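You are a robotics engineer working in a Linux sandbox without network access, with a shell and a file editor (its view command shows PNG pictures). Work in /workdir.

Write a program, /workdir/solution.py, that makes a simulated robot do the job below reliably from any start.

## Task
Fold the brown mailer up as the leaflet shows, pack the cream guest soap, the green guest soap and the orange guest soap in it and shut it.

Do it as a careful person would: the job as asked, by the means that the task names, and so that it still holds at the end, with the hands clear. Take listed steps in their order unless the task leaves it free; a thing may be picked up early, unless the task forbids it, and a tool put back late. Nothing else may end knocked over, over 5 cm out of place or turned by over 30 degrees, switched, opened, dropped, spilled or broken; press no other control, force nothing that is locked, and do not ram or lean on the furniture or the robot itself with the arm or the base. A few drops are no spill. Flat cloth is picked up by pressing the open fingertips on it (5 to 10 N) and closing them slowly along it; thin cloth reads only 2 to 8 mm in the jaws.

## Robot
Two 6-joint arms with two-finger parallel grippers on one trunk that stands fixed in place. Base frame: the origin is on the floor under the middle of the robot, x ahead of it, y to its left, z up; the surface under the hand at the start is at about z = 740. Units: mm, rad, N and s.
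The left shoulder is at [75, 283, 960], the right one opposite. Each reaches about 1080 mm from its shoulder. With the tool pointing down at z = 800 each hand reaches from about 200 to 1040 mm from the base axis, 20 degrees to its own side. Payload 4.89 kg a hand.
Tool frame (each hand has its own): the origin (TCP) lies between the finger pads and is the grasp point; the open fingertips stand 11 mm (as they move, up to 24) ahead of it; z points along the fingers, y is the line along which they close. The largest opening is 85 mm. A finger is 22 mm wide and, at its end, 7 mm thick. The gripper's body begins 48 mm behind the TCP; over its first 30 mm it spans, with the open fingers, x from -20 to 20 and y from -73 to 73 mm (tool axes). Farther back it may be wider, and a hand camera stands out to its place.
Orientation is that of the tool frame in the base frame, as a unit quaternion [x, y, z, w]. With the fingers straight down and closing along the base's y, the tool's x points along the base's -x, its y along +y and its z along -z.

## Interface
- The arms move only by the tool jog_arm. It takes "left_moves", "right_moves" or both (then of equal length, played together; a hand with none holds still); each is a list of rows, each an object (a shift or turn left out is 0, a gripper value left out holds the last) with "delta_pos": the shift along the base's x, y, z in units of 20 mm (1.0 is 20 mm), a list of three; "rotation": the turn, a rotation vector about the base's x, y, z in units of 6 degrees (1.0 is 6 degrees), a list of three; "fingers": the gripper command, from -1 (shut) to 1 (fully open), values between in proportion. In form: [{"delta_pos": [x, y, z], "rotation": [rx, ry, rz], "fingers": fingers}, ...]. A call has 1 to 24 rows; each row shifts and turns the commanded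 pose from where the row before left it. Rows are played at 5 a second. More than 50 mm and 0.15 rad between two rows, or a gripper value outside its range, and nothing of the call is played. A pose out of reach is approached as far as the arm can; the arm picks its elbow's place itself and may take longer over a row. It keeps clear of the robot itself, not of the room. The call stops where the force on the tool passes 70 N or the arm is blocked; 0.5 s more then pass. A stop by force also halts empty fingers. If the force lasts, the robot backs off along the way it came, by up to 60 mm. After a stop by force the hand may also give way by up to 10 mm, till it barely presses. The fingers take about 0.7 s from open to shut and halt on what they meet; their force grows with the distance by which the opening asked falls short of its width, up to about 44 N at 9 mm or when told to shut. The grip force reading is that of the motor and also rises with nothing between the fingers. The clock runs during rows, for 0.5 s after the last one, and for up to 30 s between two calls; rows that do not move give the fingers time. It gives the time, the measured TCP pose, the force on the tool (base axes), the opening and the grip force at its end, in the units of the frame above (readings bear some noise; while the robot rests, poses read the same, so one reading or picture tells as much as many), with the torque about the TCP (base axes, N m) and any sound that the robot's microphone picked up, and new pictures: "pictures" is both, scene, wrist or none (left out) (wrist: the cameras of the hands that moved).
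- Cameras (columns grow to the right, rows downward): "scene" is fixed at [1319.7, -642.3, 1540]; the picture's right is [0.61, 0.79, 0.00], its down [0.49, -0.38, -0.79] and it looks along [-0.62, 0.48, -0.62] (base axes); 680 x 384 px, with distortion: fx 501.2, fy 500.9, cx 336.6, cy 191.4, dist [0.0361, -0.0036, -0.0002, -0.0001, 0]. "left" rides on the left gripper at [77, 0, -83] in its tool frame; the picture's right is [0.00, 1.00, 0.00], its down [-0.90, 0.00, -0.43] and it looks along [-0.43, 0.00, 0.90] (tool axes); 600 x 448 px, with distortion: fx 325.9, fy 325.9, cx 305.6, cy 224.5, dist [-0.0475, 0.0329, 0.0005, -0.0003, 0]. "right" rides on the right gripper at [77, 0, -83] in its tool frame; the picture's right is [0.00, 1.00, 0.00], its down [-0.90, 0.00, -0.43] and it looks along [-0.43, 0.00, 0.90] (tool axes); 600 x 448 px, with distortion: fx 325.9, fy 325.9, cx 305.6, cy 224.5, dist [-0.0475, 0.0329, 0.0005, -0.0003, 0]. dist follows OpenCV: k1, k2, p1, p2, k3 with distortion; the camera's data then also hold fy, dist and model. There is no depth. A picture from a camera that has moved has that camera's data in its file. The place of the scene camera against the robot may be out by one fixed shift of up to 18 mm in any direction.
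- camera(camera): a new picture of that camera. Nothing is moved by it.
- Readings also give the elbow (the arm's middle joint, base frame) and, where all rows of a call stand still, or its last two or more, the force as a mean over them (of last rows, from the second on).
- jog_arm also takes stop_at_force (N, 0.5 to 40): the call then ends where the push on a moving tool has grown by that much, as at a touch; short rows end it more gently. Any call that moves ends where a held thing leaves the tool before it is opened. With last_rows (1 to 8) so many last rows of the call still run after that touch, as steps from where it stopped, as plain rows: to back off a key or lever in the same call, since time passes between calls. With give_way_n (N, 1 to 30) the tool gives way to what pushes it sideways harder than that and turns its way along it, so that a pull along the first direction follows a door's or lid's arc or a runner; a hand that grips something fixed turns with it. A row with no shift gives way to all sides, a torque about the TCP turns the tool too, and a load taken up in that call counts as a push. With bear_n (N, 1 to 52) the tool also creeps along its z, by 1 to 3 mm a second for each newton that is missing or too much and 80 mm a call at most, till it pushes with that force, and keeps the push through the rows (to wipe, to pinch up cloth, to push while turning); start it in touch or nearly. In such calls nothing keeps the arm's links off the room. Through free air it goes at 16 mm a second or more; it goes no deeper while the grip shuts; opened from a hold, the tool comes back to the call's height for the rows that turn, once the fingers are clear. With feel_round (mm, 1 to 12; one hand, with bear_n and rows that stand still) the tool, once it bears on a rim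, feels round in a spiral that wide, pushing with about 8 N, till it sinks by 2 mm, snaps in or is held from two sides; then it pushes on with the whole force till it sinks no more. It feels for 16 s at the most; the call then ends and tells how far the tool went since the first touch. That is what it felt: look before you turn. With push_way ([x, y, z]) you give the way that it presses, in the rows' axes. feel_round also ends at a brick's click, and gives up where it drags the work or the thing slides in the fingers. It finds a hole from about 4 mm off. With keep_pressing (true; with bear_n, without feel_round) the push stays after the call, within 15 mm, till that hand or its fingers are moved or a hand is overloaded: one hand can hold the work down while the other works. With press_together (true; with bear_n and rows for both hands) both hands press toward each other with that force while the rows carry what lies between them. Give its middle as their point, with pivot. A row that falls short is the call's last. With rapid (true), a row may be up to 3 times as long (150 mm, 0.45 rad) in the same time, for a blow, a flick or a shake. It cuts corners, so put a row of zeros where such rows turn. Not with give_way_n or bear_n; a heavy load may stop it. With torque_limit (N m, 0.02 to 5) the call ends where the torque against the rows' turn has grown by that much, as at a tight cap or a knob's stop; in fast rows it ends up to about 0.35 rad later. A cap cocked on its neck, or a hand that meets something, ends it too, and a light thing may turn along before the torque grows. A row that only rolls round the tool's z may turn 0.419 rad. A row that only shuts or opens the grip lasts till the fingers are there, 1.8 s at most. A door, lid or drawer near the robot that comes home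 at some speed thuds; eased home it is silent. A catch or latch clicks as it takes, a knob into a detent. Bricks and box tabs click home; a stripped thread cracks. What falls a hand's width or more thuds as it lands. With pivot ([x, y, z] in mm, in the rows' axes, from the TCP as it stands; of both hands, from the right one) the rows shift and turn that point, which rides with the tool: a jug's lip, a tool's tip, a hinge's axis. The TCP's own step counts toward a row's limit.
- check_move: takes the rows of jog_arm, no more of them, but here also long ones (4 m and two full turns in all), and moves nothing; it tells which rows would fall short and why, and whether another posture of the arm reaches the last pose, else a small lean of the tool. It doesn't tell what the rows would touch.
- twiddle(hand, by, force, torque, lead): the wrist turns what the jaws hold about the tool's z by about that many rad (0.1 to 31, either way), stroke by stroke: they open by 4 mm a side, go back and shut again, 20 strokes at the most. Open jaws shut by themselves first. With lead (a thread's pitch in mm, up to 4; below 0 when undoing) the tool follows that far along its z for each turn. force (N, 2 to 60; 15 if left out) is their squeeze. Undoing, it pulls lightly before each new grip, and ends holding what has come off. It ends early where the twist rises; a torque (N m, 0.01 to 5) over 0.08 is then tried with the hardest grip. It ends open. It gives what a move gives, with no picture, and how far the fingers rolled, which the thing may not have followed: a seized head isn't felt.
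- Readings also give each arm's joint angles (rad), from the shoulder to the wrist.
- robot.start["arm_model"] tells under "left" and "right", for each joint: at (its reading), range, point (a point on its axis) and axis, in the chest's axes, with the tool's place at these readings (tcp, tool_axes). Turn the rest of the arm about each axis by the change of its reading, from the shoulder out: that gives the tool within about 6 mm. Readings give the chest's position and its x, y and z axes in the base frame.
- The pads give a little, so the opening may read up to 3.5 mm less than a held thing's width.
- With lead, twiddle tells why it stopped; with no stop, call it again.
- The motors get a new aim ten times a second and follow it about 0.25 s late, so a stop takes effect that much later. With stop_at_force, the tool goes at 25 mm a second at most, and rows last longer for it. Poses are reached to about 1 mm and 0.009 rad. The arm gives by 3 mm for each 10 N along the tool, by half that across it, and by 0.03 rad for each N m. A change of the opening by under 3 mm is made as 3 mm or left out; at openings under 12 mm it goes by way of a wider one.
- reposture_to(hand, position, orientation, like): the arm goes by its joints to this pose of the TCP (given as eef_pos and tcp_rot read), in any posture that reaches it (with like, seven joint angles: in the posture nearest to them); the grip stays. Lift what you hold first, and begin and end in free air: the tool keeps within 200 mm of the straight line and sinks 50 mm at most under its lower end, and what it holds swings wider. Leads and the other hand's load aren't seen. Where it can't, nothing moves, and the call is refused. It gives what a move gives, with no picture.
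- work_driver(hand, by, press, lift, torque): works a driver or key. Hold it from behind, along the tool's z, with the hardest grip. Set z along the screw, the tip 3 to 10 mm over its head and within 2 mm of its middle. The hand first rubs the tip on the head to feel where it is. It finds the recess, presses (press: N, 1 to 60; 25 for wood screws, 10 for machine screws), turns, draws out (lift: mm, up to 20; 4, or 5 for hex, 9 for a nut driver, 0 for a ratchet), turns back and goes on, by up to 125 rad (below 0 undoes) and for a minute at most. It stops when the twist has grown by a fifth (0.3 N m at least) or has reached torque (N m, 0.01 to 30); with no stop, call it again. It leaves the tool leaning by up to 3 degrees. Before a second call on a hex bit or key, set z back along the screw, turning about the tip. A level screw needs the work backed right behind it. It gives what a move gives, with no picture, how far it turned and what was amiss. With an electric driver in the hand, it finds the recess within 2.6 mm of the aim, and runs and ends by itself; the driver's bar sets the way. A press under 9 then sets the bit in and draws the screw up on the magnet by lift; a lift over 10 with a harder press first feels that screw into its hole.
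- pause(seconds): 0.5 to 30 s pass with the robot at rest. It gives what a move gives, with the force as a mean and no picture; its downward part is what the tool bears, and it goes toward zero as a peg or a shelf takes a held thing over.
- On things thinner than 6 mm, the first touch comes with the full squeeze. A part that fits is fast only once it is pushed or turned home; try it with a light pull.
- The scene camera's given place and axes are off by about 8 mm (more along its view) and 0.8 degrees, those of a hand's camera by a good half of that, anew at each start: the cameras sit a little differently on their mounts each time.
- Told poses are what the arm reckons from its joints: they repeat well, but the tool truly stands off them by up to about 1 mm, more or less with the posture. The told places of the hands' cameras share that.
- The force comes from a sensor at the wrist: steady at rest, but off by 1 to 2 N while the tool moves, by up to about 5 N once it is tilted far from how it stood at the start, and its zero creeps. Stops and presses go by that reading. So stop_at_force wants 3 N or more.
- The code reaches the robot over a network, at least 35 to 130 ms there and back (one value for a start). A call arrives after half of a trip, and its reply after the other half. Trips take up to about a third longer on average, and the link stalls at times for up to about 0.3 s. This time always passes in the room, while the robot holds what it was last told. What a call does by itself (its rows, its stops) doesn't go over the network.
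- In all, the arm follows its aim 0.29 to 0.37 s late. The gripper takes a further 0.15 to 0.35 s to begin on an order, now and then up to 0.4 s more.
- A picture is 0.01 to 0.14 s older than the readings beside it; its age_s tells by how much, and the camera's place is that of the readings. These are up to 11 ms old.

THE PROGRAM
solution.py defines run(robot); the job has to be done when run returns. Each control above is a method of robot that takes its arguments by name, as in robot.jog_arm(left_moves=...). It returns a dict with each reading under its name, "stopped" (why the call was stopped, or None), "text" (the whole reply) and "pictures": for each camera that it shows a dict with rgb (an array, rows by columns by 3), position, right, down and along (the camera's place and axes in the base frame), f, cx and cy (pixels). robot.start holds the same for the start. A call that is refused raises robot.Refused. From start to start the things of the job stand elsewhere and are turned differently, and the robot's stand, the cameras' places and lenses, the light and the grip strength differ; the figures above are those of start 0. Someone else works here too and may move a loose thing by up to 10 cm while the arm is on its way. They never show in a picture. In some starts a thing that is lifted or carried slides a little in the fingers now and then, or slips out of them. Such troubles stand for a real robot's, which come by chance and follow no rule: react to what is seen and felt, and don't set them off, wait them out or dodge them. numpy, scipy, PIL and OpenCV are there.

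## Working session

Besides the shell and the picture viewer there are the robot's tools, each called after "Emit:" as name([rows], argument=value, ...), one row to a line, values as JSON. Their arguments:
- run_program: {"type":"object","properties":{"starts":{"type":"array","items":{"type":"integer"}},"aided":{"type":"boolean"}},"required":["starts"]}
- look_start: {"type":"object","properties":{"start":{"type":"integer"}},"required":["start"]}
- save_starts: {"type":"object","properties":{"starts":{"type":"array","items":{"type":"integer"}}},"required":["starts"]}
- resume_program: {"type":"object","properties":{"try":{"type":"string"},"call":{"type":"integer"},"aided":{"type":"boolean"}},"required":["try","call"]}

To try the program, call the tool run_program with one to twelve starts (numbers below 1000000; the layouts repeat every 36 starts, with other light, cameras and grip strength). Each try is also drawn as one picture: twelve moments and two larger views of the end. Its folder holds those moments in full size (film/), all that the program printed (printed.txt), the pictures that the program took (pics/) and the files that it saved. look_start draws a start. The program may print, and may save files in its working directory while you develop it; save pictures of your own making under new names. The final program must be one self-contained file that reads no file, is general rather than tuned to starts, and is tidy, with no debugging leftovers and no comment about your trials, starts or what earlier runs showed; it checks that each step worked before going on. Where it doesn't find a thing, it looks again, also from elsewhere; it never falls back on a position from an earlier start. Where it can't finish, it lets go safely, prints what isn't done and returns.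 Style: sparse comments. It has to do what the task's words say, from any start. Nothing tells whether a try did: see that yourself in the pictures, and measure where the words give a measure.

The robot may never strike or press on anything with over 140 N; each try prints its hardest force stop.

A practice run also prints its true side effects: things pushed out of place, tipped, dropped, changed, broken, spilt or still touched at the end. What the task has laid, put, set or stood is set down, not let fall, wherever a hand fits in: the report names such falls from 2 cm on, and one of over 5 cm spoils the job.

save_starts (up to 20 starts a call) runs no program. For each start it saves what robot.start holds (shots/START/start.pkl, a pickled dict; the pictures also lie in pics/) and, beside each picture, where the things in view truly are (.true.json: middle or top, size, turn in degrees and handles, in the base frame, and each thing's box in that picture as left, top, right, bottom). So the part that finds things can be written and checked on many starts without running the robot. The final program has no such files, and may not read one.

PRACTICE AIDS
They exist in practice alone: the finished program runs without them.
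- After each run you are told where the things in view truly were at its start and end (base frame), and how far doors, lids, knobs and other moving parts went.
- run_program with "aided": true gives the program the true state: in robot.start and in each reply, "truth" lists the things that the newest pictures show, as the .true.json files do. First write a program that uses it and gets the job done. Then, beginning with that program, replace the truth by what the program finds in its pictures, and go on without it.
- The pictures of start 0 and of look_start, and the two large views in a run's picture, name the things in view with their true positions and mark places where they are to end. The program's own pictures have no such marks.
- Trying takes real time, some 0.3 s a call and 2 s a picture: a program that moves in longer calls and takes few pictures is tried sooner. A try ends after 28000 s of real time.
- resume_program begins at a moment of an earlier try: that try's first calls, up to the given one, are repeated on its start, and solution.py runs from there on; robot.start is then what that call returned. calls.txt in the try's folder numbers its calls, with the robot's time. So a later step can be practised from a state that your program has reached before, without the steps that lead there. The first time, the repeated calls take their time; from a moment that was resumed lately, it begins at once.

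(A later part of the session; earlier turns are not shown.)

```bash
cd /workdir; wc -l dev/src/*.py; cat dev/src/a_head.py dev/src/b_model.py dev/src/c_view.py
```

```text
   39 dev/src/a_head.py
   72 dev/src/b_model.py
  124 dev/src/c_view.py
   91 dev/src/d_find.py
  188 dev/src/e_hands.py
   82 dev/src/f_paths.py
   85 dev/src/g_plan.py
  573 dev/src/h_job.py
 1254 total
"""Fold the mailer, pack the three soaps and shut it.

Box frame: origin on the table under the middle of the mailer's floor, x toward its front wall, y to the left.
A waypoint is (x, y, z of the fingertips, yaw, lean toward x, lean toward y, opening) in mm and degrees;
at yaw 0 the jaws close along y and the camera rides on the -x side.
Hand moves are written for the left side of the box and mirrored for the right.
"""
import re

import cv2
import numpy as np
from scipy import ndimage
from scipy.optimize import least_squares
from scipy.spatial import cKDTree
from scipy.spatial.transform import Rotation

LEFT, RIGHT = 1, -1
NAME = {LEFT: 'left', RIGHT: 'right'}
TABLE = 740.0


class Trouble(Exception):
    """The job cannot go on."""


def vec(*values):
    return np.array(values, float)


def cos_sin(degrees):
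    return np.cos(np.radians(degrees)), np.sin(np.radians(degrees))


def placed(points, place):
    """Box-frame points in the base frame; place is (x, y, yaw)."""
    c, s = cos_sin(place[2])
    return np.asarray(points, float) @ vec([c, s, 0], [-s, c, 0], [0, 0, 1]) + [place[0], place[1], TABLE]


# ---------------------------------------------------------------- the mailer

CARD = 3.0


def make_panels():
    """name: (parent, point on the crease, folding axis, outline as it lies flat)"""
    def across(half):
        return half + [(x, -y) for x, y in half[::-1]]

    def along(half):
        return half + [(-x, y) for x, y in half[::-1]]

    ear = [(59.5, 95), (108, 95), (106, 120), (92, 146.5), (59.5, 146.5)]
    wing = [(-113, 87), (-116, 95), (-122, 105), (-133, 116), (-146, 124), (-160, 131), (-198, 131), (-212, 87)]
    panels = {
        'floor': (None, None, None, across([(-56.5, 98), (56.5, 98)])),
        'front': ('floor', (56.5, 0), (0, -1, 0), across([(56.5, 95), (108, 95)])),
        'back': ('floor', (-56.5, 0), (0, 1, 0), across([(-109.5, 95), (-56.5, 95)])),
        'lid': ('back', (-109.5, 0), (0, 1, 0), across([(-218.5, 87), (-109.5, 87)])),
        'flap': ('lid', (-218.5, 0), (0, 1, 0), across([(-265, 64), (-260, 76), (-247, 82), (-218.5, 82)])),
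    }
    sides = [
        ('front ear', 'front', 95, ear),
        ('back ear', 'back', 95, [(-x, y) for x, y in ear]),
        ('wing', 'lid', 87, wing),
        ('outer wall', 'floor', 98, along([(58, 98), (58, 151)])),
        ('wall top', 'outer wall', 151, along([(55, 151), (55, 158)])),
        ('inner wall', 'wall top', 158, along([(52, 158), (50, 208)])),
    ]
    for side, word in NAME.items():
        for name, parent, crease, outline in sides:
            panels[f'{word} {name}'] = (parent if parent in panels else f'{word} {parent}', (0, side * crease),
                                        (side, 0, 0), [(x, side * y) for x, y in outline])
    return panels


PANELS = make_panels()


def panel_frames(angles):
    frames = {}
    for name, (parent, crease, axis, _) in PANELS.items():
        if parent is None:
            frames[name] = np.eye(3), np.zeros(3)
            continue
        turn = cv2.Rodrigues(np.radians(angles.get(name, 0.0)) * vec(*axis))[0]
        pivot = vec(*crease, CARD / 2)
        rotation, shift = frames[parent]
        frames[name] = rotation @ turn, rotation @ (pivot - turn @ pivot) + shift
    return frames


def on_panel(frame, flat, height):
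    return np.column_stack([flat, np.full(len(flat), height)]) @ frame[0].T + frame[1]


def rim(outline, spacing):
    """Points along an outline, clear of its corners, and the direction at each."""
    corners = np.array(outline, float)
    points, directions = [], []
    for a, b in zip(corners, np.roll(corners, -1, 0)):
        length = np.linalg.norm(b - a)
        count = max(int(length / spacing), 1)
        points += [a + (b - a) * (i + 0.5) / count for i in range(count)]
        directions += [(b - a) / length] * count
    return np.array(points), np.array(directions)


RIMS = {name: rim(panel[3], 6) for name, panel in PANELS.items()}


# ---------------------------------------------------------------- pictures

def sample(image, pixels, outside=0.0):
    rows, columns = pixels[..., 1], pixels[..., 0]
    return ndimage.map_coordinates(image, [rows, columns], order=1, cval=outside)


class View:
    """A picture; mount is the camera's offset (mm) and twist (degrees) from its told pose."""

    def __init__(self, picture, mount):
        self.data, self.mount = picture, mount
        self.position = vec(*picture['position'])
        self.axes = vec(picture['right'], picture['down'], picture['along'])
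        self.rgb = cv2.GaussianBlur(np.asarray(picture['rgb'], np.float32), (0, 0), 0.7)
        light = self.rgb.sum(2)
        self.brown = (self.rgb[..., 0] - self.rgb[..., 2]) / (light + 20)
        self.grey = np.log(light / 3 + 20)
        bright = light > 0.16 * np.percentile(light, 90)
        self.table = np.percentile(self.brown[bright], 25)
        self.lit = (bright | (self.brown > self.table + 0.08)).astype(np.float32)
        self.detail = np.abs(self.grey - cv2.GaussianBlur(self.grey, (0, 0), 1.4))

    def project(self, points, mount=None):
        mount = self.mount if mount is None else mount
        twist = cv2.Rodrigues(np.radians(mount[3:]))[0]
        local = ((points - self.position) @ self.axes.T - mount[:3]) @ twist
        x, y = (np.clip(local[..., i] / np.maximum(local[..., 2], 1.0), -1.6, 1.6) for i in (0, 1))
        k1, k2, p1, p2, k3 = self.data['dist']
        r = x * x + y * y
        gain = 1 + r * (k1 + r * (k2 + r * k3))
        u = x * gain + 2 * p1 * x * y + p2 * (r + 2 * x * x)
        v = y * gain + 2 * p2 * x * y + p1 * (r + 2 * y * y)
        return np.stack([self.data['f'] * u + self.data['cx'], self.data['fy'] * v + self.data['cy']], -1)

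    def from_above(self, image, xs, ys, height=0.0, outside=0.0):
        x, y = np.meshgrid(xs, ys, indexing='ij')
        return sample(image, self.project(np.stack([x, y, np.full_like(x, TABLE + height)], -1)), outside)


def outline_matches(view, place, angles, reach):
    """Pairs points of the mailer's outline with card-to-table edges found within reach pixels of them."""
    frames = panel_frames(angles)
    cover = np.zeros(view.brown.shape, np.uint8)
    found = []
    for name, panel in PANELS.items():
        def seen(flat, height):
            return view.project(placed(on_panel(frames[name], flat, height), place))
        corners = np.vstack([seen(panel[3], 0), seen(panel[3], CARD)])
        cv2.fillConvexPoly(cover, cv2.convexHull((corners * 16).astype(np.int32)), 1, shift=4)
        flat, direction = RIMS[name]
        low, high = seen(flat, 0), seen(flat, CARD)
        normal = (seen(flat + direction, 0) - low) @ vec([0, 1], [-1, 0])
        normal /= np.linalg.norm(normal, axis=1, keepdims=True) + 1e-9
        normal *= np.sign(((low + high - 2 * corners.mean(0)) * normal).sum(1))[:, None]
        upper = ((high - low) * normal).sum(1) > 0
        found.append((name, np.column_stack([flat, upper * CARD]), np.where(upper[:, None], high, low), normal))
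    cover = cover.astype(np.float32)
    steps = np.arange(-reach - 3, reach + 3.1, 0.5)
    matches = []
    for name, flat, pixels, normal in found:
        free = sum(sample(cover, pixels + d * normal, 1.0) for d in (2, 4, 6)) < 0.5
        line = pixels[:, None] + steps[:, None] * normal[:, None]
        drop = -ndimage.gaussian_filter1d(sample(view.brown, line), 2.0, axis=1, order=1) * 5
        drop *= ndimage.minimum_filter1d(sample(view.lit, line), 13, axis=1)
        best = drop[:, 6:-6].argmax(1) + 6
        good = free & (drop[np.arange(len(best)), best] > 0.03)
        rise = ndimage.gaussian_filter1d(sample(view.rgb[..., 2], line), 2.0, axis=1, order=1)
        best = np.where(np.abs(np.arange(len(steps)) - best[:, None] - 1) <= 4, rise, 0)[:, 1:-1].argmax(1) + 1
        before, peak, after = (rise[np.arange(len(best)), best + i] for i in (-1, 0, 1))
        good &= (peak > 1) & (peak >= before) & (peak >= after)
        offset = steps[best] + 0.25 * (after - before) / (2 * peak - before - after + 1e-9)
        edge = pixels + offset[:, None] * normal
        if good.any():
            matches.append((name, flat[good], edge[good], normal[good]))
    return matches


def fit_mailer(views, place, angles, loose=(), calibrate=False, known=False):
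    """Refines the mailer's place, the loose angles and, to calibrate, the camera mount shared by the views.

    Gives the place, the angles and the outline points (box frame) that lie on edges in the pictures.
    """
    start = vec(*place, *[angles.get(name, 0.0) for name in loose], *(views[0].mount if calibrate else ()))
    spread = vec(*vec(30, 30, 8) * (0.002 if known else 1), *[12] * len(loose), *[3, 3, 3, 0.4, 0.4, 0.4] * calibrate)

    def state(x):
        return x[:3], {**angles, **dict(zip(loose, x[3:]))}, x[-6:] if calibrate else None

    def misses(x):
        here, bent, mount = state(x)
        frames = panel_frames(bent)
        points, errors = [np.zeros((0, 3))], [np.zeros(0)]
        for view, matches in zip(views, matched):
            if matches:
                points.append(np.vstack([flat @ frames[name][0].T + frames[name][1] for name, flat, _, _ in matches]))
                edges, normals = (np.vstack([match[i] for match in matches]) for i in (2, 3))
                errors.append(((view.project(placed(points[-1], here), mount) - edges) * normals).sum(1))
        return np.vstack(points), np.concatenate(errors)

    x = start
    for reach in (16, 10, 5, 3):
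        matched = [outline_matches(view, *state(x)[:2], reach) for view in views]
        x = least_squares(lambda x: np.concatenate([misses(x)[1], (x - start) / spread]), x,
                          loss='cauchy', f_scale=reach / 4, x_scale=spread, ftol=1e-5).x
        if calibrate:
            views[0].mount[:] = x[-6:]
    points, errors = misses(x)
    return *state(x)[:2], points[np.abs(errors) < 1.5]



def edge_angle(views, place, angles, name, candidates):
    """The angle at which a panel's cut edge lies best on the fluting that shows in the views."""
    flat = rim(PANELS[name][3], 3)[0]
    crease, axis = PANELS[name][1:3]
    flat = flat[np.abs((flat - crease) @ [axis[1], axis[0]]) > 12]
    flutes = [cv2.GaussianBlur(np.minimum(view.detail, 0.15), (0, 0), 1.2) for view in views]
    scores = []
    for angle in candidates:
        points = placed(on_panel(panel_frames({**angles, name: angle})[name], flat, CARD / 2), place)
        scores.append(sum(sample(image, view.project(points)).mean() for view, image in zip(views, flutes)))
    return candidates[np.argmax(scores)], np.array(scores)
```

```bash
cd /workdir; cat dev/src/d_find.py dev/src/e_hands.py
```

```text
def search_mailer(view, centre, span, yaws, angles):
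    """The place near centre where the mailer's shape best covers brown and is ringed by table."""
    card = np.clip((view.brown - view.table - 0.08) / 0.04, -1, 1) * view.lit
    frames = panel_frames(angles)
    inside = []
    for name, panel in PANELS.items():
        flat = rim(panel[3], 40)[0]
        inside.append(on_panel(frames[name], 0.8 * flat + 0.2 * flat.mean(0), CARD))
    inside = np.vstack(inside)
    grid = np.mgrid[-320:180:22, -264:265:22, 0:1].reshape(3, -1).T
    gap = cKDTree(inside[:, :2]).query(grid[:, :2])[0]
    ring = grid[(gap > 32) & (gap < 50) & (np.linalg.norm(grid[:, :2], axis=1) > 60)]
    shifts = np.mgrid[-span:span + 1:12, -span:span + 1:12, 0:1].reshape(3, -1).T
    best = (-np.inf, None)
    for yaw in yaws:
        within, around = (sample(card, view.project(shifts[:, None] + placed(points, (*centre, yaw)))).mean(1)
                          for points in (inside, ring))
        score = within - around
        if score.max() > best[0]:
            best = score.max(), vec(*(shifts[score.argmax(), :2] + centre), yaw)
    return best


def survey_table(views, place):
    """The table's near edge, and points of what else stands on it."""
    cell = 3.0
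    xs, ys = place[0] + np.arange(-560, 200, cell), place[1] + np.arange(-400, 620, cell)
    blank = np.zeros((len(xs), len(ys)), np.uint8)
    for panel in PANELS.values():
        corners = placed([(*corner, 0) for corner in panel[3]], place)[:, :2]
        cv2.fillConvexPoly(blank, ((corners - [xs[0], ys[0]])[:, ::-1] / cell).round().astype(np.int32), 1)
    apart = ndimage.distance_transform_edt(blank == 0) * cell
    sharp, steps = np.zeros(blank.shape, bool), np.zeros(len(xs))
    for view in views:
        hand, _ = ndimage.label(view.lit == 0)
        hand = ndimage.binary_dilation(np.isin(hand, hand[-1][hand[-1] > 0]), iterations=12)
        sharp |= view.from_above(view.detail * ~hand, xs, ys) > 0.04
        lane = view.from_above(view.grey, xs, place[1] + np.arange(-120, 120, cell), outside=np.nan)
        rise = np.median(np.abs(np.roll(lane, 2, 0) - np.roll(lane, -2, 0)), 1)
        steps = np.fmax(steps, rise * (xs < place[0] - 290))
    if not (steps > 0.25).any():
        return None, None
    first = np.flatnonzero(steps > 0.25)[-1]
    edge = xs[max(first - 3, 0) + steps[max(first - 3, 0):first + 1].argmax()]
    sharp &= (apart > 9) & (xs > edge + 20)[:, None]
    groups, _ = ndimage.label(ndimage.binary_dilation(sharp, iterations=2))
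    sharp &= np.bincount(groups[sharp & (apart > 25)], minlength=groups.max() + 1)[groups] > 60
    rows, columns = np.nonzero(sharp)
    return edge, np.column_stack([xs[rows], ys[columns]])



# Tints are (red over blue, green over both, half the brightness), with the table as white.
SOAPS = {'cream': (0.08, -0.02, 0.5), 'green': (0.13, 0.29, 0.3), 'orange': (0.75, -0.05, 0.26)}
BAND_TINT, TRAY_TINT, CARD_TINT = (0.31, 0.01, 0.36), (0.0, -0.04, 0.45), (0.22, -0.02, 0.1)


def find_soap(view, colour, centre, span, boxed=False):
    """How well the soap's banded top matches near centre (up to 1), and its place with the yaw of its length."""
    cell, half = (2.0, 25) if span < 150 else (3.0, 17)
    xs, ys = (centre[i] + np.arange(-span - 52, span + 53, cell) for i in (0, 1))
    white = np.percentile(view.rgb[(view.lit > 0) & (view.brown < view.table + 0.03)], 75, axis=0)
    red, green, blue = (view.from_above(view.rgb[..., i] / white[i], xs, ys, 25).astype(np.float32) for i in range(3))
    tints = np.dstack([red - blue, green - (red + blue) / 2, (red + green + blue) / 6])
    nearness = {name: np.linalg.norm((tints - tint)[..., :2], axis=2) for name, tint in {**SOAPS, 'band': BAND_TINT}.items()}
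    foreign = [nearness[name] < nearness['band'] - 0.06 for name in ('green', 'orange') if name != colour]
    unfit = ((np.maximum(red, green) < 0.2) | np.any(foreign, 0)).astype(np.float32)
    # Brightness tells only against the dark floor of the box.
    ground, count = (CARD_TINT, 3) if boxed else (TRAY_TINT, 2)
    tints = np.ascontiguousarray(tints[..., :count])
    x, y = np.mgrid[-half:half + 1, -half:half + 1] * cell
    best = (-np.inf, None)
    for yaw in range(-90, 90, int(2 * cell)):
        c, s = cos_sin(yaw)
        along, across = np.abs(c * x + s * y), np.abs(c * y - s * x)
        top, band = (np.clip(0.5 - d / cell, 0, 1)[..., None] for d in (np.maximum(along - 35, across - 23), along - 17))
        pattern = (top * (band * BAND_TINT + (1 - band) * SOAPS[colour]) + (1 - top) * ground)[..., :count]
        window = (along < 42) & (across < 30)
        pattern -= pattern[window].mean(0)
        energy = (pattern[window] ** 2).sum(1).mean()
        window = window / window.sum()
        spread = (cv2.filter2D(tints ** 2, -1, window) - cv2.filter2D(tints, -1, window) ** 2).sum(2)
        match = sum(cv2.filter2D(tints[..., i], -1, pattern[..., i] * window) for i in range(count))
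        gain = np.clip(match / energy, 0.3, 1.25)
        score = (2 * gain * match - gain ** 2 * energy) / (spread + 0.05 * energy)
        score = (score - 2 * cv2.filter2D(unfit, -1, top[..., 0] / top.sum()))[half:-half, half:-half]
        i, j = np.unravel_index(score.argmax(), score.shape)
        if score[i, j] > best[0]:
            best = score[i, j], vec(xs[i + half], ys[j + half], yaw)
    return best

# ---------------------------------------------------------------- the hands

DOWN = Rotation.from_quat([0, 1, 0, 0])


def attitude(yaw, lean_x, lean_y):
    return Rotation.from_rotvec([-lean_y, lean_x, 0], degrees=True) * Rotation.from_euler('z', yaw, degrees=True) * DOWN


def tip_length(opening):
    return np.sqrt(57.5 ** 2 - (opening / 2 - 5.7) ** 2) - 33.2


def tool_pose(way):
    rotation = attitude(*way[3:6])
    return way[:3] - tip_length(way[6]) * rotation.apply([0, 0, 1]), rotation


def turned(way, degrees):
    c, s = cos_sin(degrees)
    x, y, z, yaw, lean_x, lean_y, opening = way
    return vec(c * x - s * y, s * x + c * y, z, yaw + degrees, c * lean_x - s * lean_y, s * lean_x + c * lean_y, opening)


def in_base(way, place):
    return shifted(turned(way, place[2]), place[0], place[1], TABLE)


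def in_box(way, place):
    return turned(shifted(way, -place[0], -place[1], -TABLE), -place[2])


def shifted(way, x=0.0, y=0.0, z=0.0):
    return vec(*way) + [x, y, z, 0, 0, 0, 0]


def raised(way, z):
    return vec(*way[:2], z, *way[3:])


def opened(way, opening):
    return vec(*way[:6], opening)


def backed(way, distance):
    return shifted(way, *-distance * attitude(*way[3:6]).apply([0, 0, 1]))


def mirrored(way, side):
    return vec(*way) * [1, side, 1, side, 1, side, 1]


def arm_joints(side, way):
    """Heading of the arm's plane, how far the arm is stretched, and balls (x, y, z, radius) along its outer part."""
    tcp, rotation = tool_pose(way)
    along = rotation.apply([0, 0, 1])
    base, wrist = vec(60, 420 * side, 960), tcp - 242 * along
    dx, dy = (wrist - base)[:2]
    heading = np.arctan2(dy, dx) + side * np.arcsin(134 / max(np.hypot(dx, dy), 140))
    ahead, aside = vec(np.cos(heading), np.sin(heading), 0), vec(-np.sin(heading), np.cos(heading), 0)
    link = np.cross(along, aside)
    knee = wrist - 100 * link / np.linalg.norm(link)
    end = knee + side * 127 * aside
    stretch = np.hypot((end - base) @ ahead, end[2] - base[2])
    lift = (np.arctan2(end[2] - base[2], (end - base) @ ahead)
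            + np.arccos(min((425 ** 2 + stretch ** 2 - 392 ** 2) / (850 * stretch), 1)))
    elbow = base + 425 * (np.cos(lift) * ahead + vec(0, 0, np.sin(lift)))
    links = [(tcp - 60 * along, wrist), (wrist, knee), (knee, end + side * 20 * aside), (end, elbow)]
    return np.degrees(heading), stretch, np.vstack([np.linspace(a, b, 12) for a, b in links])


class Blocked(Trouble):
    """A hand ran into something."""


class Hands:
    """Plays waypoints. A hand keeps its aim between moves, so an aim inside the work keeps pressing."""

    def __init__(self, robot):
        self.robot, self.reply = robot, robot.start
        self.place = vec(0, 0, 0)
        self.mounts = {side: np.zeros(6) for side in NAME}
        self.aim = {side: vec(0, 0, 0, 0, 0, 0, min(self.width(side), 85)) for side in NAME}
        self.aim = {side: self.measured(side) for side in NAME}
        self.clicks, self.blocked = 0, RIGHT

    def width(self, side):
        return self.reply[NAME[side] + '_grip_width']

    def force(self, side):
        return turned(vec(*self.reply[NAME[side] + '_force'], 0, 0, 0, 0), -self.place[2])[:3]

    def measured(self, side):
        rotation = Rotation.from_quat(self.reply[NAME[side] + '_tcp_rot'])
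        along = rotation.apply([0, 0, 1])
        lean = -along[:2] / max(np.hypot(*along[:2]), 1e-9) * np.degrees(np.arccos(np.clip(-along[2], -1, 1)))
        yaw = -(attitude(0, *lean).inv() * rotation).as_rotvec(degrees=True)[2]
        aim = self.aim[side]
        tips = vec(*self.reply[NAME[side] + '_eef_pos']) + tip_length(aim[6]) * along
        return vec(*tips, aim[3] + (yaw - aim[3] + 180) % 360 - 180, *lean, aim[6])

    def here(self, side):
        return in_box(self.aim[side], self.place)

    def move(self, side, ways, **options):
        """Moves one hand along waypoints that are written for the left side."""
        return self.go(**{NAME[side]: [mirrored(way, side) for way in ways]}, **options)

    def go(self, left=None, right=None, step=40.0, settle=0, carrying=False, **options):
        """Gives False if a carried thing was lost on the way."""
        paths = {side: [self.aim[side]] + [in_base(way, self.place) for way in ways]
                 for side, ways in ((LEFT, left), (RIGHT, right)) if ways}
        todo = {side: [] for side in paths}
        for i in range(1, max(map(len, paths.values()))):
            legs = {side: (path[min(i, len(path)) - 1], path[min(i, len(path) - 1)]) for side, path in paths.items()}
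            count = max(max(np.linalg.norm(tool_pose(b)[0] - tool_pose(a)[0]) / step,
                            (abs(b[3] - a[3]) + np.linalg.norm(b[4:6] - a[4:6])) / 8, 1) for a, b in legs.values())
            for side, (a, b) in legs.items():
                todo[side] += list(np.linspace(a, b, int(np.ceil(count - 1e-6)) + 1)[1:])
        return self.play({side: ways + ways[-1:] * settle for side, ways in todo.items()}, carrying, options)

    def play(self, todo, carrying, options):
        while any(todo.values()):
            rows = {NAME[side] + '_moves': [self.row(a, b) for a, b in zip([self.aim[side]] + ways, ways[:24])]
                    for side, ways in todo.items()}
            self.reply = self.robot.jog_arm(**rows, **options)
            self.clicks += sum(line.count('click') for line in self.reply['text'].splitlines() if 'heard' in line)
            stop = self.reply['stopped'] or ''
            short = {side: text for side in todo for key, text in self.reply.items()
                     if f'{NAME[side]} hand out of reach' in key}
            report = stop + ''.join(short.values())
            done = int(re.search(r'row (\d+)|$', report).group(1) or 24)
            idle = {side: [self.aim[side]] for side in NAME if side not in todo}
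            self.aim.update({side: ways[:done][-1] for side, ways in todo.items()})
            todo = {side: ways[done:] or [self.aim[side]] * bool(stop) for side, ways in todo.items()}
            if not report:
                continue
            # A stop sets both aims back to where the hands are, falling short only that hand's.
            self.aim.update({side: self.measured(side) for side in (NAME if stop else short)})
            if 'left the tool' in stop and not carrying or not stop and any(todo.values()):
                return self.resume({**idle, **todo}, carrying=carrying, **options)
            if 'left the tool' in stop:
                return False
            if stop:
                self.resume({side: ways for side, ways in idle.items() if f'({NAME[side]} hand)' not in stop})
            if stop or float(re.search(r'short by ([\d.]+)|$', report).group(1) or 0) > 20:
                self.blocked = min(todo)
                raise Blocked(report)
        return True

    def resume(self, ways, **options):
        ways = {NAME[side]: [in_box(way, self.place) for way in ways[side]] for side in ways}
        return self.go(**ways, **options) if ways else True

    @staticmethod
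    def row(a, b):
        (start, was), (end, now) = tool_pose(a), tool_pose(b)
        return dict(delta_pos=((end - start) / 20).tolist(),
                    rotation=((now * was.inv()).as_rotvec(degrees=True) / 6).tolist(),
                    fingers=float(np.clip((b[6] - 43.1) / 42.3, -1, 1)))

    def wait(self, seconds):
        self.reply = self.robot.pause(seconds=seconds)

    def view(self, side):
        return View(self.robot.camera(camera=NAME[side])['pictures'][NAME[side]], self.mounts[side])

    def travel(self, side, way, height=240.0):
        """Up, across and down to a waypoint."""
        here = self.here(side)
        height = max(height, here[2], way[2])
        self.go(**{NAME[side]: [raised(here, height), raised(way, height), way]})

    def park(self, side):
        y, z = (560, 240) if side == LEFT else (self.place[1] - 320, 330)
        self.travel(side, in_box(vec(480, y, TABLE + z, -60 * side, 0, 0, 60), self.place))

    def hold(self, side, way, force, push=(0, 0)):
        """Pins the mailer to the table from just above the waypoint, ready for a push along the table."""
        self.go(**{NAME[side]: [shifted(way, z=14)]})
        rest = self.force(side)
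        self.go(**{NAME[side]: [shifted(way, z=-5)]}, step=10, settle=1)
        missing = vec(-push[0], -push[1], force) - (self.force(side) - rest)
        self.go(**{NAME[side]: [shifted(self.here(side), *-missing / [3.5, 3.5, 2.2])]}, settle=1)
        if (self.force(side) - rest)[2] < force / 2:
            raise Blocked('nothing to hold the mailer by')
```

```bash
cd /workdir; cat dev/src/f_paths.py dev/src/g_plan.py
```

```text
# ---------------------------------------------------------------- paths

ABOVE = vec(50, 0, 255, 0, 16, 0, 85)
BEHIND = vec(-73, 0, 306, 0, 0, 0, 85)
# Views from three sides tell how a hand's camera truly sits.
ROUND = [(-170, 0, 290, 0, 0, 0, 85), (-95, 40, 290, -90, 0, 0, 85), (-95, -40, 290, 90, 0, 0, 85)]

ON_LID = vec(-150, 60, 0, -45, 0, 30, 0)
BEHIND_FRONT = vec(-22, 67, 0, -90, -10, 25, 0)
BEFORE_BACK = vec(0, 75, 0, -90, 25, 20, 0)
ON_SIDE = vec(0, 178, 0, -90, 0, 20, 76)
ON_FLOOR = vec(5, 35, 0, -90, 7, 6, 0)
ON_WALL = vec(8, 102, 55, -90, 0, 20, 46)
UPRIGHT_ON_WALL = vec(14, 95, 57, -90, 0, 0, 30)

SLOTS = [vec(-2, -52, 16, -180, 8, 12, 46), vec(-2, 52, 16, -180, 8, -12, 46), vec(-2, 0, 24, -180, 8, 0, 46)]

# Creases spring back by two fifths, so whatever has to stand square is folded to about 150 degrees.
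EARS = {
    'back ear': [(-88, 136, 16, -110, 0, 32, 0), (-60, 138, 16, -110, 0, 32, 0), (-40, 135, 16, -120, 5, 30, 0),
                 (-24, 122, 15, -135, 12, 25, 0), (-19, 102, 14, -145, 15, 20, 0), (-19, 82, 12, -150, 18, 12, 0),
                 (-23, 68, 11, -150, 20, 8, 0), (-27, 62, 11, -150, 20, 5, 0)],
    'front ear': [(88, 134, 18, -150, 0, 0, 0), (60, 136, 16, -150, 0, 0, 0), (40, 135, 14, -150, 0, 5, 0),
                  (22, 124, 12, -150, 0, 10, 0), (16, 106, 12, -150, 0, 10, 0), (15, 86, 10, -150, 5, 5, 0),
                  (16, 70, 9, -150, 5, 0, 0), (19, 65, 9, -150, 5, 0, 0)],
}
WING = [(-80, 111, 92, -130, 0, 32, 0), (-57, 120, 92, -135, 0, 32, 0), (-40, 116, 92, -145, 8, 30, 0),
        (-28, 105, 92, -150, 15, 25, 0), (-22, 89, 92, -150, 20, 20, 0), (-25, 75, 92, -150, 24, 16, 0),
        (-33, 63, 92, -150, 26, 14, 0)]


def fingertip(distance, z, direction, aside, yaw, lean=0.0):
    """Shut fingers whose inner tip edge lies at a distance from the origin, leaning outward."""
    c, s = cos_sin(lean)
    way = turned(vec(distance + 11 * c, aside, z - 11 * s, 0, lean, 0, 0), direction)
    way[3] = yaw
    return way


def on_long_wall(angle, direction, y, lean=0.0):
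    c, s = cos_sin(angle)
    return fingertip(56.5 + 44 * c + 1.5 * s, 1.5 + 44 * s - 1.5 * c, direction, y * cos_sin(direction)[0], 0, lean)


def pinching_flap(back, flap, y, radius=162.0):
    """The grip on the flap while back wall and lid stand in line at an angle."""
    c, s = cos_sin(back)
    flap_c, flap_s = cos_sin(back + flap)
    return vec(-56.5 - radius * c - 18.5 * flap_c, y, 1.5 + radius * s + 18.5 * flap_s, 90, back + flap - 90, 0, 0)


def jaws(inner, outer, z, lean=0):
    """Fingers on either side of a side wall."""
    return vec(0, (inner + outer) / 2, z, -180, 0, lean, (outer - inner) / cos_sin(lean)[0])


def within_reach(way, leaning=False):
    """A base-frame waypoint of the left hand, moved or leaned toward the shoulder as far as need be."""
    inward = vec(60, 420) - way[:2]
    inward /= np.linalg.norm(inward)
    while arm_joints(LEFT, way)[1] > 803:
        way = way + (vec(0, 0, 0, 0, *inward, 0) if leaning else vec(*5 * inward, 0, 0, 0, 0, 0))
    return way


def soap_grip(soap, yaw, endwise):
    """As near to the yaw as may be, leaning toward the camera as the hand will have to in the box."""
    turn, z, opening = (90, 15, 85) if endwise else (0, 11, 64)
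    yaw += (soap[2] + turn - yaw + 90) % 180 - 90
    return within_reach(vec(*soap[:2], TABLE + z, yaw, *-8 * vec(*cos_sin(yaw)), opening), leaning=True)


def tucking(lid, flap, along, lean):
    """The fingertip's end on the flap's edge, or its corner on the flap's face along mm from the crease."""
    c, s = cos_sin(90 - lid)
    flap_c, flap_s = cos_sin(90 - lid - flap)
    x, z = -55.6 + 109 * c + along * flap_c - 1.5 * flap_s, 54.5 + 109 * s + along * flap_s + 1.5 * flap_c
    ahead = 1.5 if along > 46 else 11
    lean_c, lean_s = cos_sin(lean)
    return vec(x + ahead * lean_c, 0, z - ahead * lean_s, 0, lean, 0, 0)


# ---------------------------------------------------------------- where to work

# Footprints as (rear, front, half width)
FLAT_SHAPE = [(-58, 58, 211), (-220, 108, 147)]
WALLED_SHAPE = [(-58, 58, 211), (-70, 70, 147)]
BOX_SHAPE = [(-62, 62, 100)]


def side_poses(side):
    ways = [*EARS['back ear'][:6], *EARS['front ear'][:5], jaws(185, 185, 20), jaws(80, 80, 20),
            fingertip(218, 0, 90, 0, -90), ON_WALL]
    return [(side, way) for way in ways] + [(-side, ON_FLOOR), (RIGHT, raised(ABOVE, 330))]


def last_poses():
    ways = [shifted(WING[0], y=50, z=20), WING[0], WING[2], shifted(WING[3], y=30)]
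    return ([(side, way) for side in NAME for way in ways] + [(LEFT, way) for way in (ON_WALL, *SLOTS)]
            + [(RIGHT, UPRIGHT_ON_WALL), (RIGHT, raised(ABOVE, 330))])


class Room:
    """The table's near edge, the leaflet on the right and the low things around the blank."""

    def __init__(self, edge, things, place):
        self.edge, self.things, self.start = edge, things, place
        right = things[(things[:, 1] < place[1] - 100) & (things[:, 0] < place[0] + 60)]
        self.leaflet = right[(right @ [0.4, 1]).argmax()] if len(right) > 100 else vec(0, -1000)
        left = things[things[:, 1] > place[1] + 100]
        self.tray = np.median(left, 0) if len(left) > 100 else place[:2] + [-50, 350]
        # The leaflet is a tent, 265 mm high and 190 mm deep.
        self.tent = cKDTree(np.vstack([np.linspace((foot, 0), (-124, 265), 40) for foot in (0, -190)])
                            + [self.leaflet[0], TABLE])

    def lane(self, x, y, shape, margin=25):
        """The range of y near y in which the mailer fits at x; a single value where it is tight."""
        low, high = -np.inf, np.inf
        for rear, front, half in shape:
            beside = self.things[(self.things[:, 0] > x + rear - margin) & (self.things[:, 0] < x + front + margin), 1]
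            low = max(low, beside[beside < y].max(initial=-np.inf) + half + margin)
            high = min(high, beside[beside > y].min(initial=np.inf) - half - margin)
        return (low, high) if low < high else ((low + high) / 2,) * 2

    def route(self, start, goal, shape):
        """Places on the way to the goal: along the gap between the things, and across where it is widest."""
        if goal[0] > start[0]:
            return self.route(goal, start, shape)[::-1]
        places, y = [], start[1]
        for x in np.linspace(start[0], goal[0], int((start[0] - goal[0]) / 12) + 2):
            y = np.clip(min(y + 4, max(goal[1], y)), *self.lane(x, y, shape))
            places.append(vec(x, y, 0))
        last = np.clip(goal[1], *self.lane(x, y, shape))
        return places + [vec(x, step, 0) for step in np.linspace(y, last, int(abs(last - y) / 20) + 2)[1:]]

    def flat_place(self, start):
        """Within easy reach of both arms, with as much room at the sides as there is."""
        def merit(goal):
            x, y, _ = self.route(start, goal, FLAT_SHAPE)[-1]
            low, high = self.lane(x, y, FLAT_SHAPE, 10)
            return min(high - low, 40) + min(y - start[1], 30) - 0.05 * abs(x - 620)

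        nearest = min(max(self.edge + 140, 520), start[0])
        return max(((x, start[1] + 30) for x in np.arange(nearest, max(min(start[0], 640), nearest) + 1, 10)), key=merit)

    def margin(self, place, poses, shape):
        """The least room in mm that the arms have to their limits and the leaflet, and the mailer to other things."""
        x, y = (self.things - place[:2]).T
        margins = [np.hypot(np.maximum(0, np.maximum(rear - x, x - front)), np.maximum(0, np.abs(y) - half))
                   .min(initial=99) - 12 for rear, front, half in shape]
        for side, way in poses:
            way = in_base(mirrored(way, side), place)
            heading, stretch, balls = arm_joints(side, way)
            margins += [stretch - 118, 810 - stretch, 5 * (175 - abs(way[3] - heading))]
            if side == RIGHT:
                beside = np.maximum(balls[:, 1] - self.leaflet[1], 0)
                margins.append(np.hypot(self.tent.query(balls[:, [0, 2]])[0], beside).min() - 44)
        return min(margins)

    def best_place(self, now, poses, shape):
        """A place near the table's edge that suits the poses; the present one if it will do."""
        def merit(place):
            return min(self.margin(place, poses, shape), 30) - 0.02 * np.linalg.norm(place[:2] - now[:2])

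        best = max((vec(self.edge + x, y, 0) for x in (58, 90, 120, 160) for y in range(-100, 300, 12)), key=merit)
        return now if abs(now[2]) < 4 and merit(now) > merit(best) - 8 else best
```

```bash
cd /workdir; sed -n 1,300p dev/src/h_job.py
```

```text
# ---------------------------------------------------------------- the job

class Job:
    def __init__(self, robot):
        self.hands = Hands(robot)
        self.angles = {}
        self.room = None
        self.last_seen = {}

    @property
    def place(self):
        return self.hands.place

    # ---- looking

    def view_from(self, side, way):
        self.hands.travel(side, way)
        return self.hands.view(side)

    def search(self, view):
        return search_mailer(view, self.place[:2], 144, self.place[2] + np.arange(-48, 49, 8), self.angles)[1]

    def refit(self, views, loose=(), calibrate=False, least=40):
        """Updates the mailer's place and angles from the views, allowing for its having been moved."""
        starts = [self.place, self.search(views[0])]
        start = max((fit_mailer(views, start, self.angles) for start in starts), key=lambda fit: len(fit[2]))[0]
        place, angles, points = fit_mailer(views, start, self.angles, loose, calibrate)
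        if len(points) < least:
            return False
        self.hands.place, self.angles = place, angles
        return True

    def look(self, side, loose=(), ways=(ABOVE, BEHIND), calibrate=False):
        for aside in (None, 0, 120, -80):
            if aside is not None:
                self.hands.place = self.search(self.view_from(side, (-140, aside, 400, 0, 0, 0, 85)))
            views = [self.view_from(side, way) for way in ways]
            if self.refit(views, loose, calibrate, 250 if calibrate else 40):
                return views
        raise Trouble('the mailer is not to be seen')

    def inspect(self, loose=()):
        views = self.look(RIGHT, loose)
        self.hands.park(RIGHT)
        return views

    def stands(self, view, name, least):
        """Whether a small panel is seen to be folded by at least that angle."""
        self.angles[name] = edge_angle([view], self.place, self.angles, name, np.arange(-30, 125, 3))[0]
        return self.angles[name] >= least

    def find_mailer(self):
        hands = self.hands
        pictures = hands.robot.start['pictures']
        views = [View(pictures['right'], hands.mounts[RIGHT]), View(pictures['scene'], np.zeros(6))]
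        hands.go(left=[raised(hands.here(LEFT), 400)], right=[raised(hands.here(RIGHT), 400)])
        for spot in (None, None, (520, -150), (520, 100), (650, -350)):
            view = views.pop(0) if views else self.view_from(RIGHT, vec(*spot, 400, 0, 0, 0, 85))
            score, place = search_mailer(view, (780, -120), 300, np.arange(-40, 41, 10), {})
            if score > 1.0:
                hands.place = fit_mailer([view], place, {})[0]
                return
        raise Trouble('the mailer is not to be seen')

    def survey(self):
        hands = self.hands
        self.find_mailer()
        hands.go(left=[(-330, 380, 400, 0, 0, 0, 0)])
        self.look(RIGHT, ways=ROUND, calibrate=True)
        for back in (330, 400):
            hands.go(left=[(-back, 380, 400, 0, 0, 0, 0)], right=[(-back, 20, 400, 0, 0, 0, 0)], settle=1)
            views = [hands.view(side) for side in (RIGHT, LEFT)]
            self.refit(views[:1])
            fit_mailer(views[1:], self.place, {}, calibrate=True, known=True)
            edge, things = survey_table(views, self.place)
            if edge is not None:
                self.room = Room(edge, things, self.place)
                self.last_seen = dict.fromkeys(SOAPS, self.room.tray)
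                return True
        raise Trouble('the edge of the table is not to be seen')

    # ---- moving the mailer

    def pinch(self, side, ways):
        """Shuts the fingers on the last waypoint; tells whether they hold card."""
        self.hands.go(**{NAME[side]: ways}, settle=4)
        return 1.2 < self.hands.width(side) < 6

    def drag(self, grip, places):
        hands = self.hands
        hands.go(right=[in_box(in_base(grip, place), self.place) for place in places], settle=1)
        hands.place = places[-1]
        hands.go(right=[opened(grip, 44)], settle=3)
        hands.go(right=[raised(opened(grip, 44), 120)])

    def make_room(self, poses, shape):
        """Slides the mailer by its front wall to where the arms can take the poses."""
        grip = vec(57, 28, 34, 90, 0, 0, 0)
        goal = self.room.best_place(self.place, poses, shape)
        if goal is not self.place:
            self.hands.travel(RIGHT, opened(grip, 44))
            if self.pinch(RIGHT, [opened(grip, 20), grip]):
                self.drag(grip, self.room.route(self.place, goal, shape))
            else:
                self.hands.go(right=[opened(grip, 44)], settle=2)
            self.inspect()
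        return self.room.best_place(self.place, poses, shape) is self.place

    # ---- folding

    def lift_panel(self, side, finger, crease, length, beyond=()):
        """Lifts a short panel by friction on its edge, then gets under it and follows it up.

        finger(distance, z) gives the waypoint at a distance from the middle of the box.
        """
        def arc(angle):
            c, s = cos_sin(angle)
            if angle > 90:
                return finger(crease + (length - 8) * c + 1.5 * s, 1.5 + (length - 8) * s)
            return finger(crease + (length - 1.5) * c + 1.5 * s, np.clip((length + 1.5) * s - 8, 1, length - 8))

        def go(ways, **options):
            self.hands.go(**{NAME[side]: ways}, **options)

        def push():
            return (self.hands.force(side) - rest) @ (finger(1, 0) - finger(0, 0))[:3]

        edge, deeper = crease + length, 0.0
        go([finger(edge + 12, 8)], settle=1)
        rest = self.hands.force(side)
        for force in (20, 24, 28):
            go([finger(edge + 10, -2), finger(edge - 5.5 - deeper, -2)], step=6, settle=1)
            deeper = np.clip(deeper + (force - push()) / 2.8, -5, 8)
            go([finger(*(length - 5.5 - deeper - 0.02 * a) * vec(*cos_sin(a)) + [crease, -2 * (a == 0)])
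                for a in (0, 0, 5, 10, 15, 20, 25, 30, 34)], step=15)
            lifted = push() > 5
            go([finger(edge + 12, 30), finger(edge + 12, 8)], step=15)
            if lifted:
                break
        go([finger(edge + 10, -1), finger(edge - 4 - min(deeper, 2), -1)], step=10, settle=1)
        go([arc(angle) for angle in (12, 20, 30, 45, 60, 75, 90, *beyond)], step=12)
        if beyond:
            self.hands.wait(4)
        go([arc(angle) for angle in (90, 70, 45)] + [finger(edge + 2, 30), finger(edge + 6, 80)])

    def hold(self, side, way, force, push=(0, 0), height=240.0):
        way = mirrored(way, side)
        self.hands.travel(side, shifted(way, 10 * np.sign(way[4]), z=100), height)
        self.hands.hold(side, way, force, push)

    def let_go(self, side):
        here = self.hands.here(side)
        self.hands.go(**{NAME[side]: [shifted(here, z=40), shifted(here, *np.radians(here[4:6]) * 90, 120)]})
        self.hands.park(side)

    def pinch_flap(self, y):
        back = self.angles.get('back', 0)
        grip = pinching_flap(back, 90 - back, y)
        self.hands.travel(RIGHT, shifted(opened(grip, 60), -12), grip[2] + 60)
        return self.pinch(RIGHT, [shifted(opened(grip, 40), -6), opened(grip, 20), grip])

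    def bring_blank(self):
        """Turns up the flap as a handle and draws the blank to where both arms reach it well."""
        hands = self.hands

        def finger(distance, z):
            return fingertip(distance, z, 180, -40, 0)

        hands.go(right=[(-275, 40, 290, 0, 0, 0, 0), finger(275, 170)])
        hands.travel(LEFT, shifted(ON_LID, y=60, z=120), 120)
        self.refit([hands.view(RIGHT)])
        self.hold(LEFT, ON_LID, 45, (-9, 0), 120)
        self.refit([hands.view(RIGHT)])
        hands.travel(RIGHT, finger(275, 70), 70)
        self.lift_panel(RIGHT, finger, 218.5, 46.5)
        held = self.pinch_flap(35)
        self.let_go(LEFT)
        if held:
            places = self.room.route(self.place, self.room.flat_place(self.place), FLAT_SHAPE)
            self.drag(pinching_flap(0, 90, 35), places)
            self.angles['flap'] = 54
        hands.park(RIGHT)
        if held:
            self.look(LEFT, ['flap'], ROUND, calibrate=True)
        return held

    def raise_back_wall(self):
        """Pulling the flap along an arc keeps the lid straight, so that the wall's crease is the one to give."""
        hands = self.hands
        self.hold(LEFT, BEFORE_BACK, 45, (4, 0))
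        held = self.pinch_flap(15)
        if held:
            arc = [(0, 70), (10, 55), (20, 40), (30, 35), (45, 30), (60, 25), (75, 20), (90, 15), (100, 15), (114, 10)]
            hands.go(right=[pinching_flap(back, flap, 15, 164) for back, flap in arc
                            if back >= self.angles.get('back', 0)], step=25)
            hands.wait(6)
            hands.go(right=[pinching_flap(back, 15, 15) for back in (100, 85, 70, 64)])
            self.angles.update(back=56, flap=25)
        hands.go(right=[opened(hands.here(RIGHT), 44)], settle=3)
        hands.go(right=[raised(hands.here(RIGHT), 240)])
        self.let_go(LEFT)
        self.inspect(['back', 'lid', 'flap'])
        return held and self.angles['back'] > 40

    def overfold(self, direction, y, lean, first):
        def way(angle):
            return on_long_wall(angle, direction, y, lean * np.clip((135 - angle) / 35, 0, 1))

        self.hands.go(right=[way(angle) for angle in (first, 105, 120, 130, 140, 155)], step=10)
        self.hands.wait(8)
        self.hands.go(right=[way(angle) for angle in (140, 130, 120, 105, first)], step=15)

    def raise_front_wall(self):
        hands = self.hands

        def finger(distance, z):
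            return fingertip(distance, z, 0, 24, 0)

        hands.travel(RIGHT, shifted(finger(118, 130), y=-64))
        self.hold(LEFT, BEHIND_FRONT, 45, (9, 0))
        hands.go(right=[finger(118, 70)])
        self.lift_panel(RIGHT, finger, 56.5, 51.5)
        hands.go(right=[finger(110, 30)])
        self.overfold(0, 24, 0, 75)
        hands.go(right=[finger(85, 70), shifted(finger(85, 130), y=-64)])
        self.let_go(LEFT)
        self.angles['front'] = 88
        self.inspect(['back', 'lid', 'flap', 'front'])
        return self.angles['front'] > 76

    def square_back_wall(self):
        hands = self.hands
        hands.travel(RIGHT, vec(-220, 55, 20, 0, -10, 0, 0), 260)
        self.hold(LEFT, ON_SIDE, 45)
        hands.go(right=[(-100, 55, 20, 0, -10, 0, 0)], step=20)
        self.overfold(180, 55, 10, 92)
        hands.go(right=[(-130, 55, 40, 0, -10, 0, 0), (-150, 20, 270, 0, 0, 0, 0)])
        self.let_go(LEFT)
        self.angles['back'] = 88
        self.inspect(['back', 'flap', 'front'])
        return self.angles['back'] > 78

    def fold_ears(self, side):
        hands = self.hands
        self.hold(-side, ON_FLOOR, 45)
        ears = {f'{NAME[side]} {name}': ways for name, ways in EARS.items()}
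        for name, ways in ears.items():
            if self.angles.get(name, 0) >= 70:
                continue
            hands.travel(side, mirrored(ways[0], side), 80)
            hands.move(side, ways[1:], step=15)
            hands.wait(7)
            hands.move(side, [*ways[-2:-5:-1], shifted(ways[-4], y=14), shifted(ways[-4], 10, 50, 70)], step=20)
            self.angles[name] = 88
        hands.park(side)
        self.let_go(-side)
        view = self.inspect(['lid', 'flap', 'front'])[0]
        return all([self.stands(view, name, 70) for name in ears])

    def move_jaws(self, side, *ways, **options):
        self.hands.move(side, [jaws(*way) for way in ways], **options)

    def raise_side(self, side):
        """The inner wall is turned up as a handle, and the outer wall is drawn up by it."""
        hands = self.hands

        def finger(distance, z):
            return mirrored(fingertip(distance, z, 90, 0, -90), side)

        hands.travel(side, finger(218, 70))
        self.lift_panel(side, finger, 158, 50, [110])
        self.move_jaws(side, (140, 205, 80), (140, 205, 22))
        held = self.pinch(side, [mirrored(jaws(*way), side) for way in ((143, 180, 24), (148, 168, 26), (158, 158, 28))])
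        if not held:
            self.move_jaws(side, (140, 205, 28), (140, 205, 120))
            return False
        arc = [vec(98, 28) + 60 * vec(*cos_sin(angle)) for angle in (15, 30, 45, 60, 75, 92)]
        self.move_jaws(side, *[(y, y, z) for y, z in arc], step=12)
        hands.wait(6)
        self.move_jaws(side, (80, 130, 82), settle=3)
        self.move_jaws(side, (95, 145, 125))
        return True

    def crease_top(self, side):
        """Pushes the raised side over, presses just inside the wall top's crease and opens the jaws astride it."""
        self.move_jaws(side, (185, 185, 125), (185, 185, 68))
        self.move_jaws(side, (125, 125, 68), (104, 104, 67), step=15)
        self.move_jaws(side, (96, 96, 64), (92, 92, 58), (92, 92, 46), step=4, settle=1)
        self.hands.wait(6)
        self.move_jaws(side, (92, 92, 60))
        self.move_jaws(side, (84, 104, 60), (78, 120, 60), (75, 135, 60), settle=2)
        self.move_jaws(side, (75, 135, 44), step=6)

    def catch_side(self, side):
        """Gets astride a side that has sprung open again."""
        self.hands.travel(side, mirrored(jaws(103, 172, 100, 25), side), 100)
        self.move_jaws(side, (100, 169, 50, 25), (80, 125, 51, 25), (68, 102, 47, 25), step=8)

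    def roll_side(self, side):
        """Rolls the inner wall over the ears, squeezes it flat and draws it down till its tabs click."""
```

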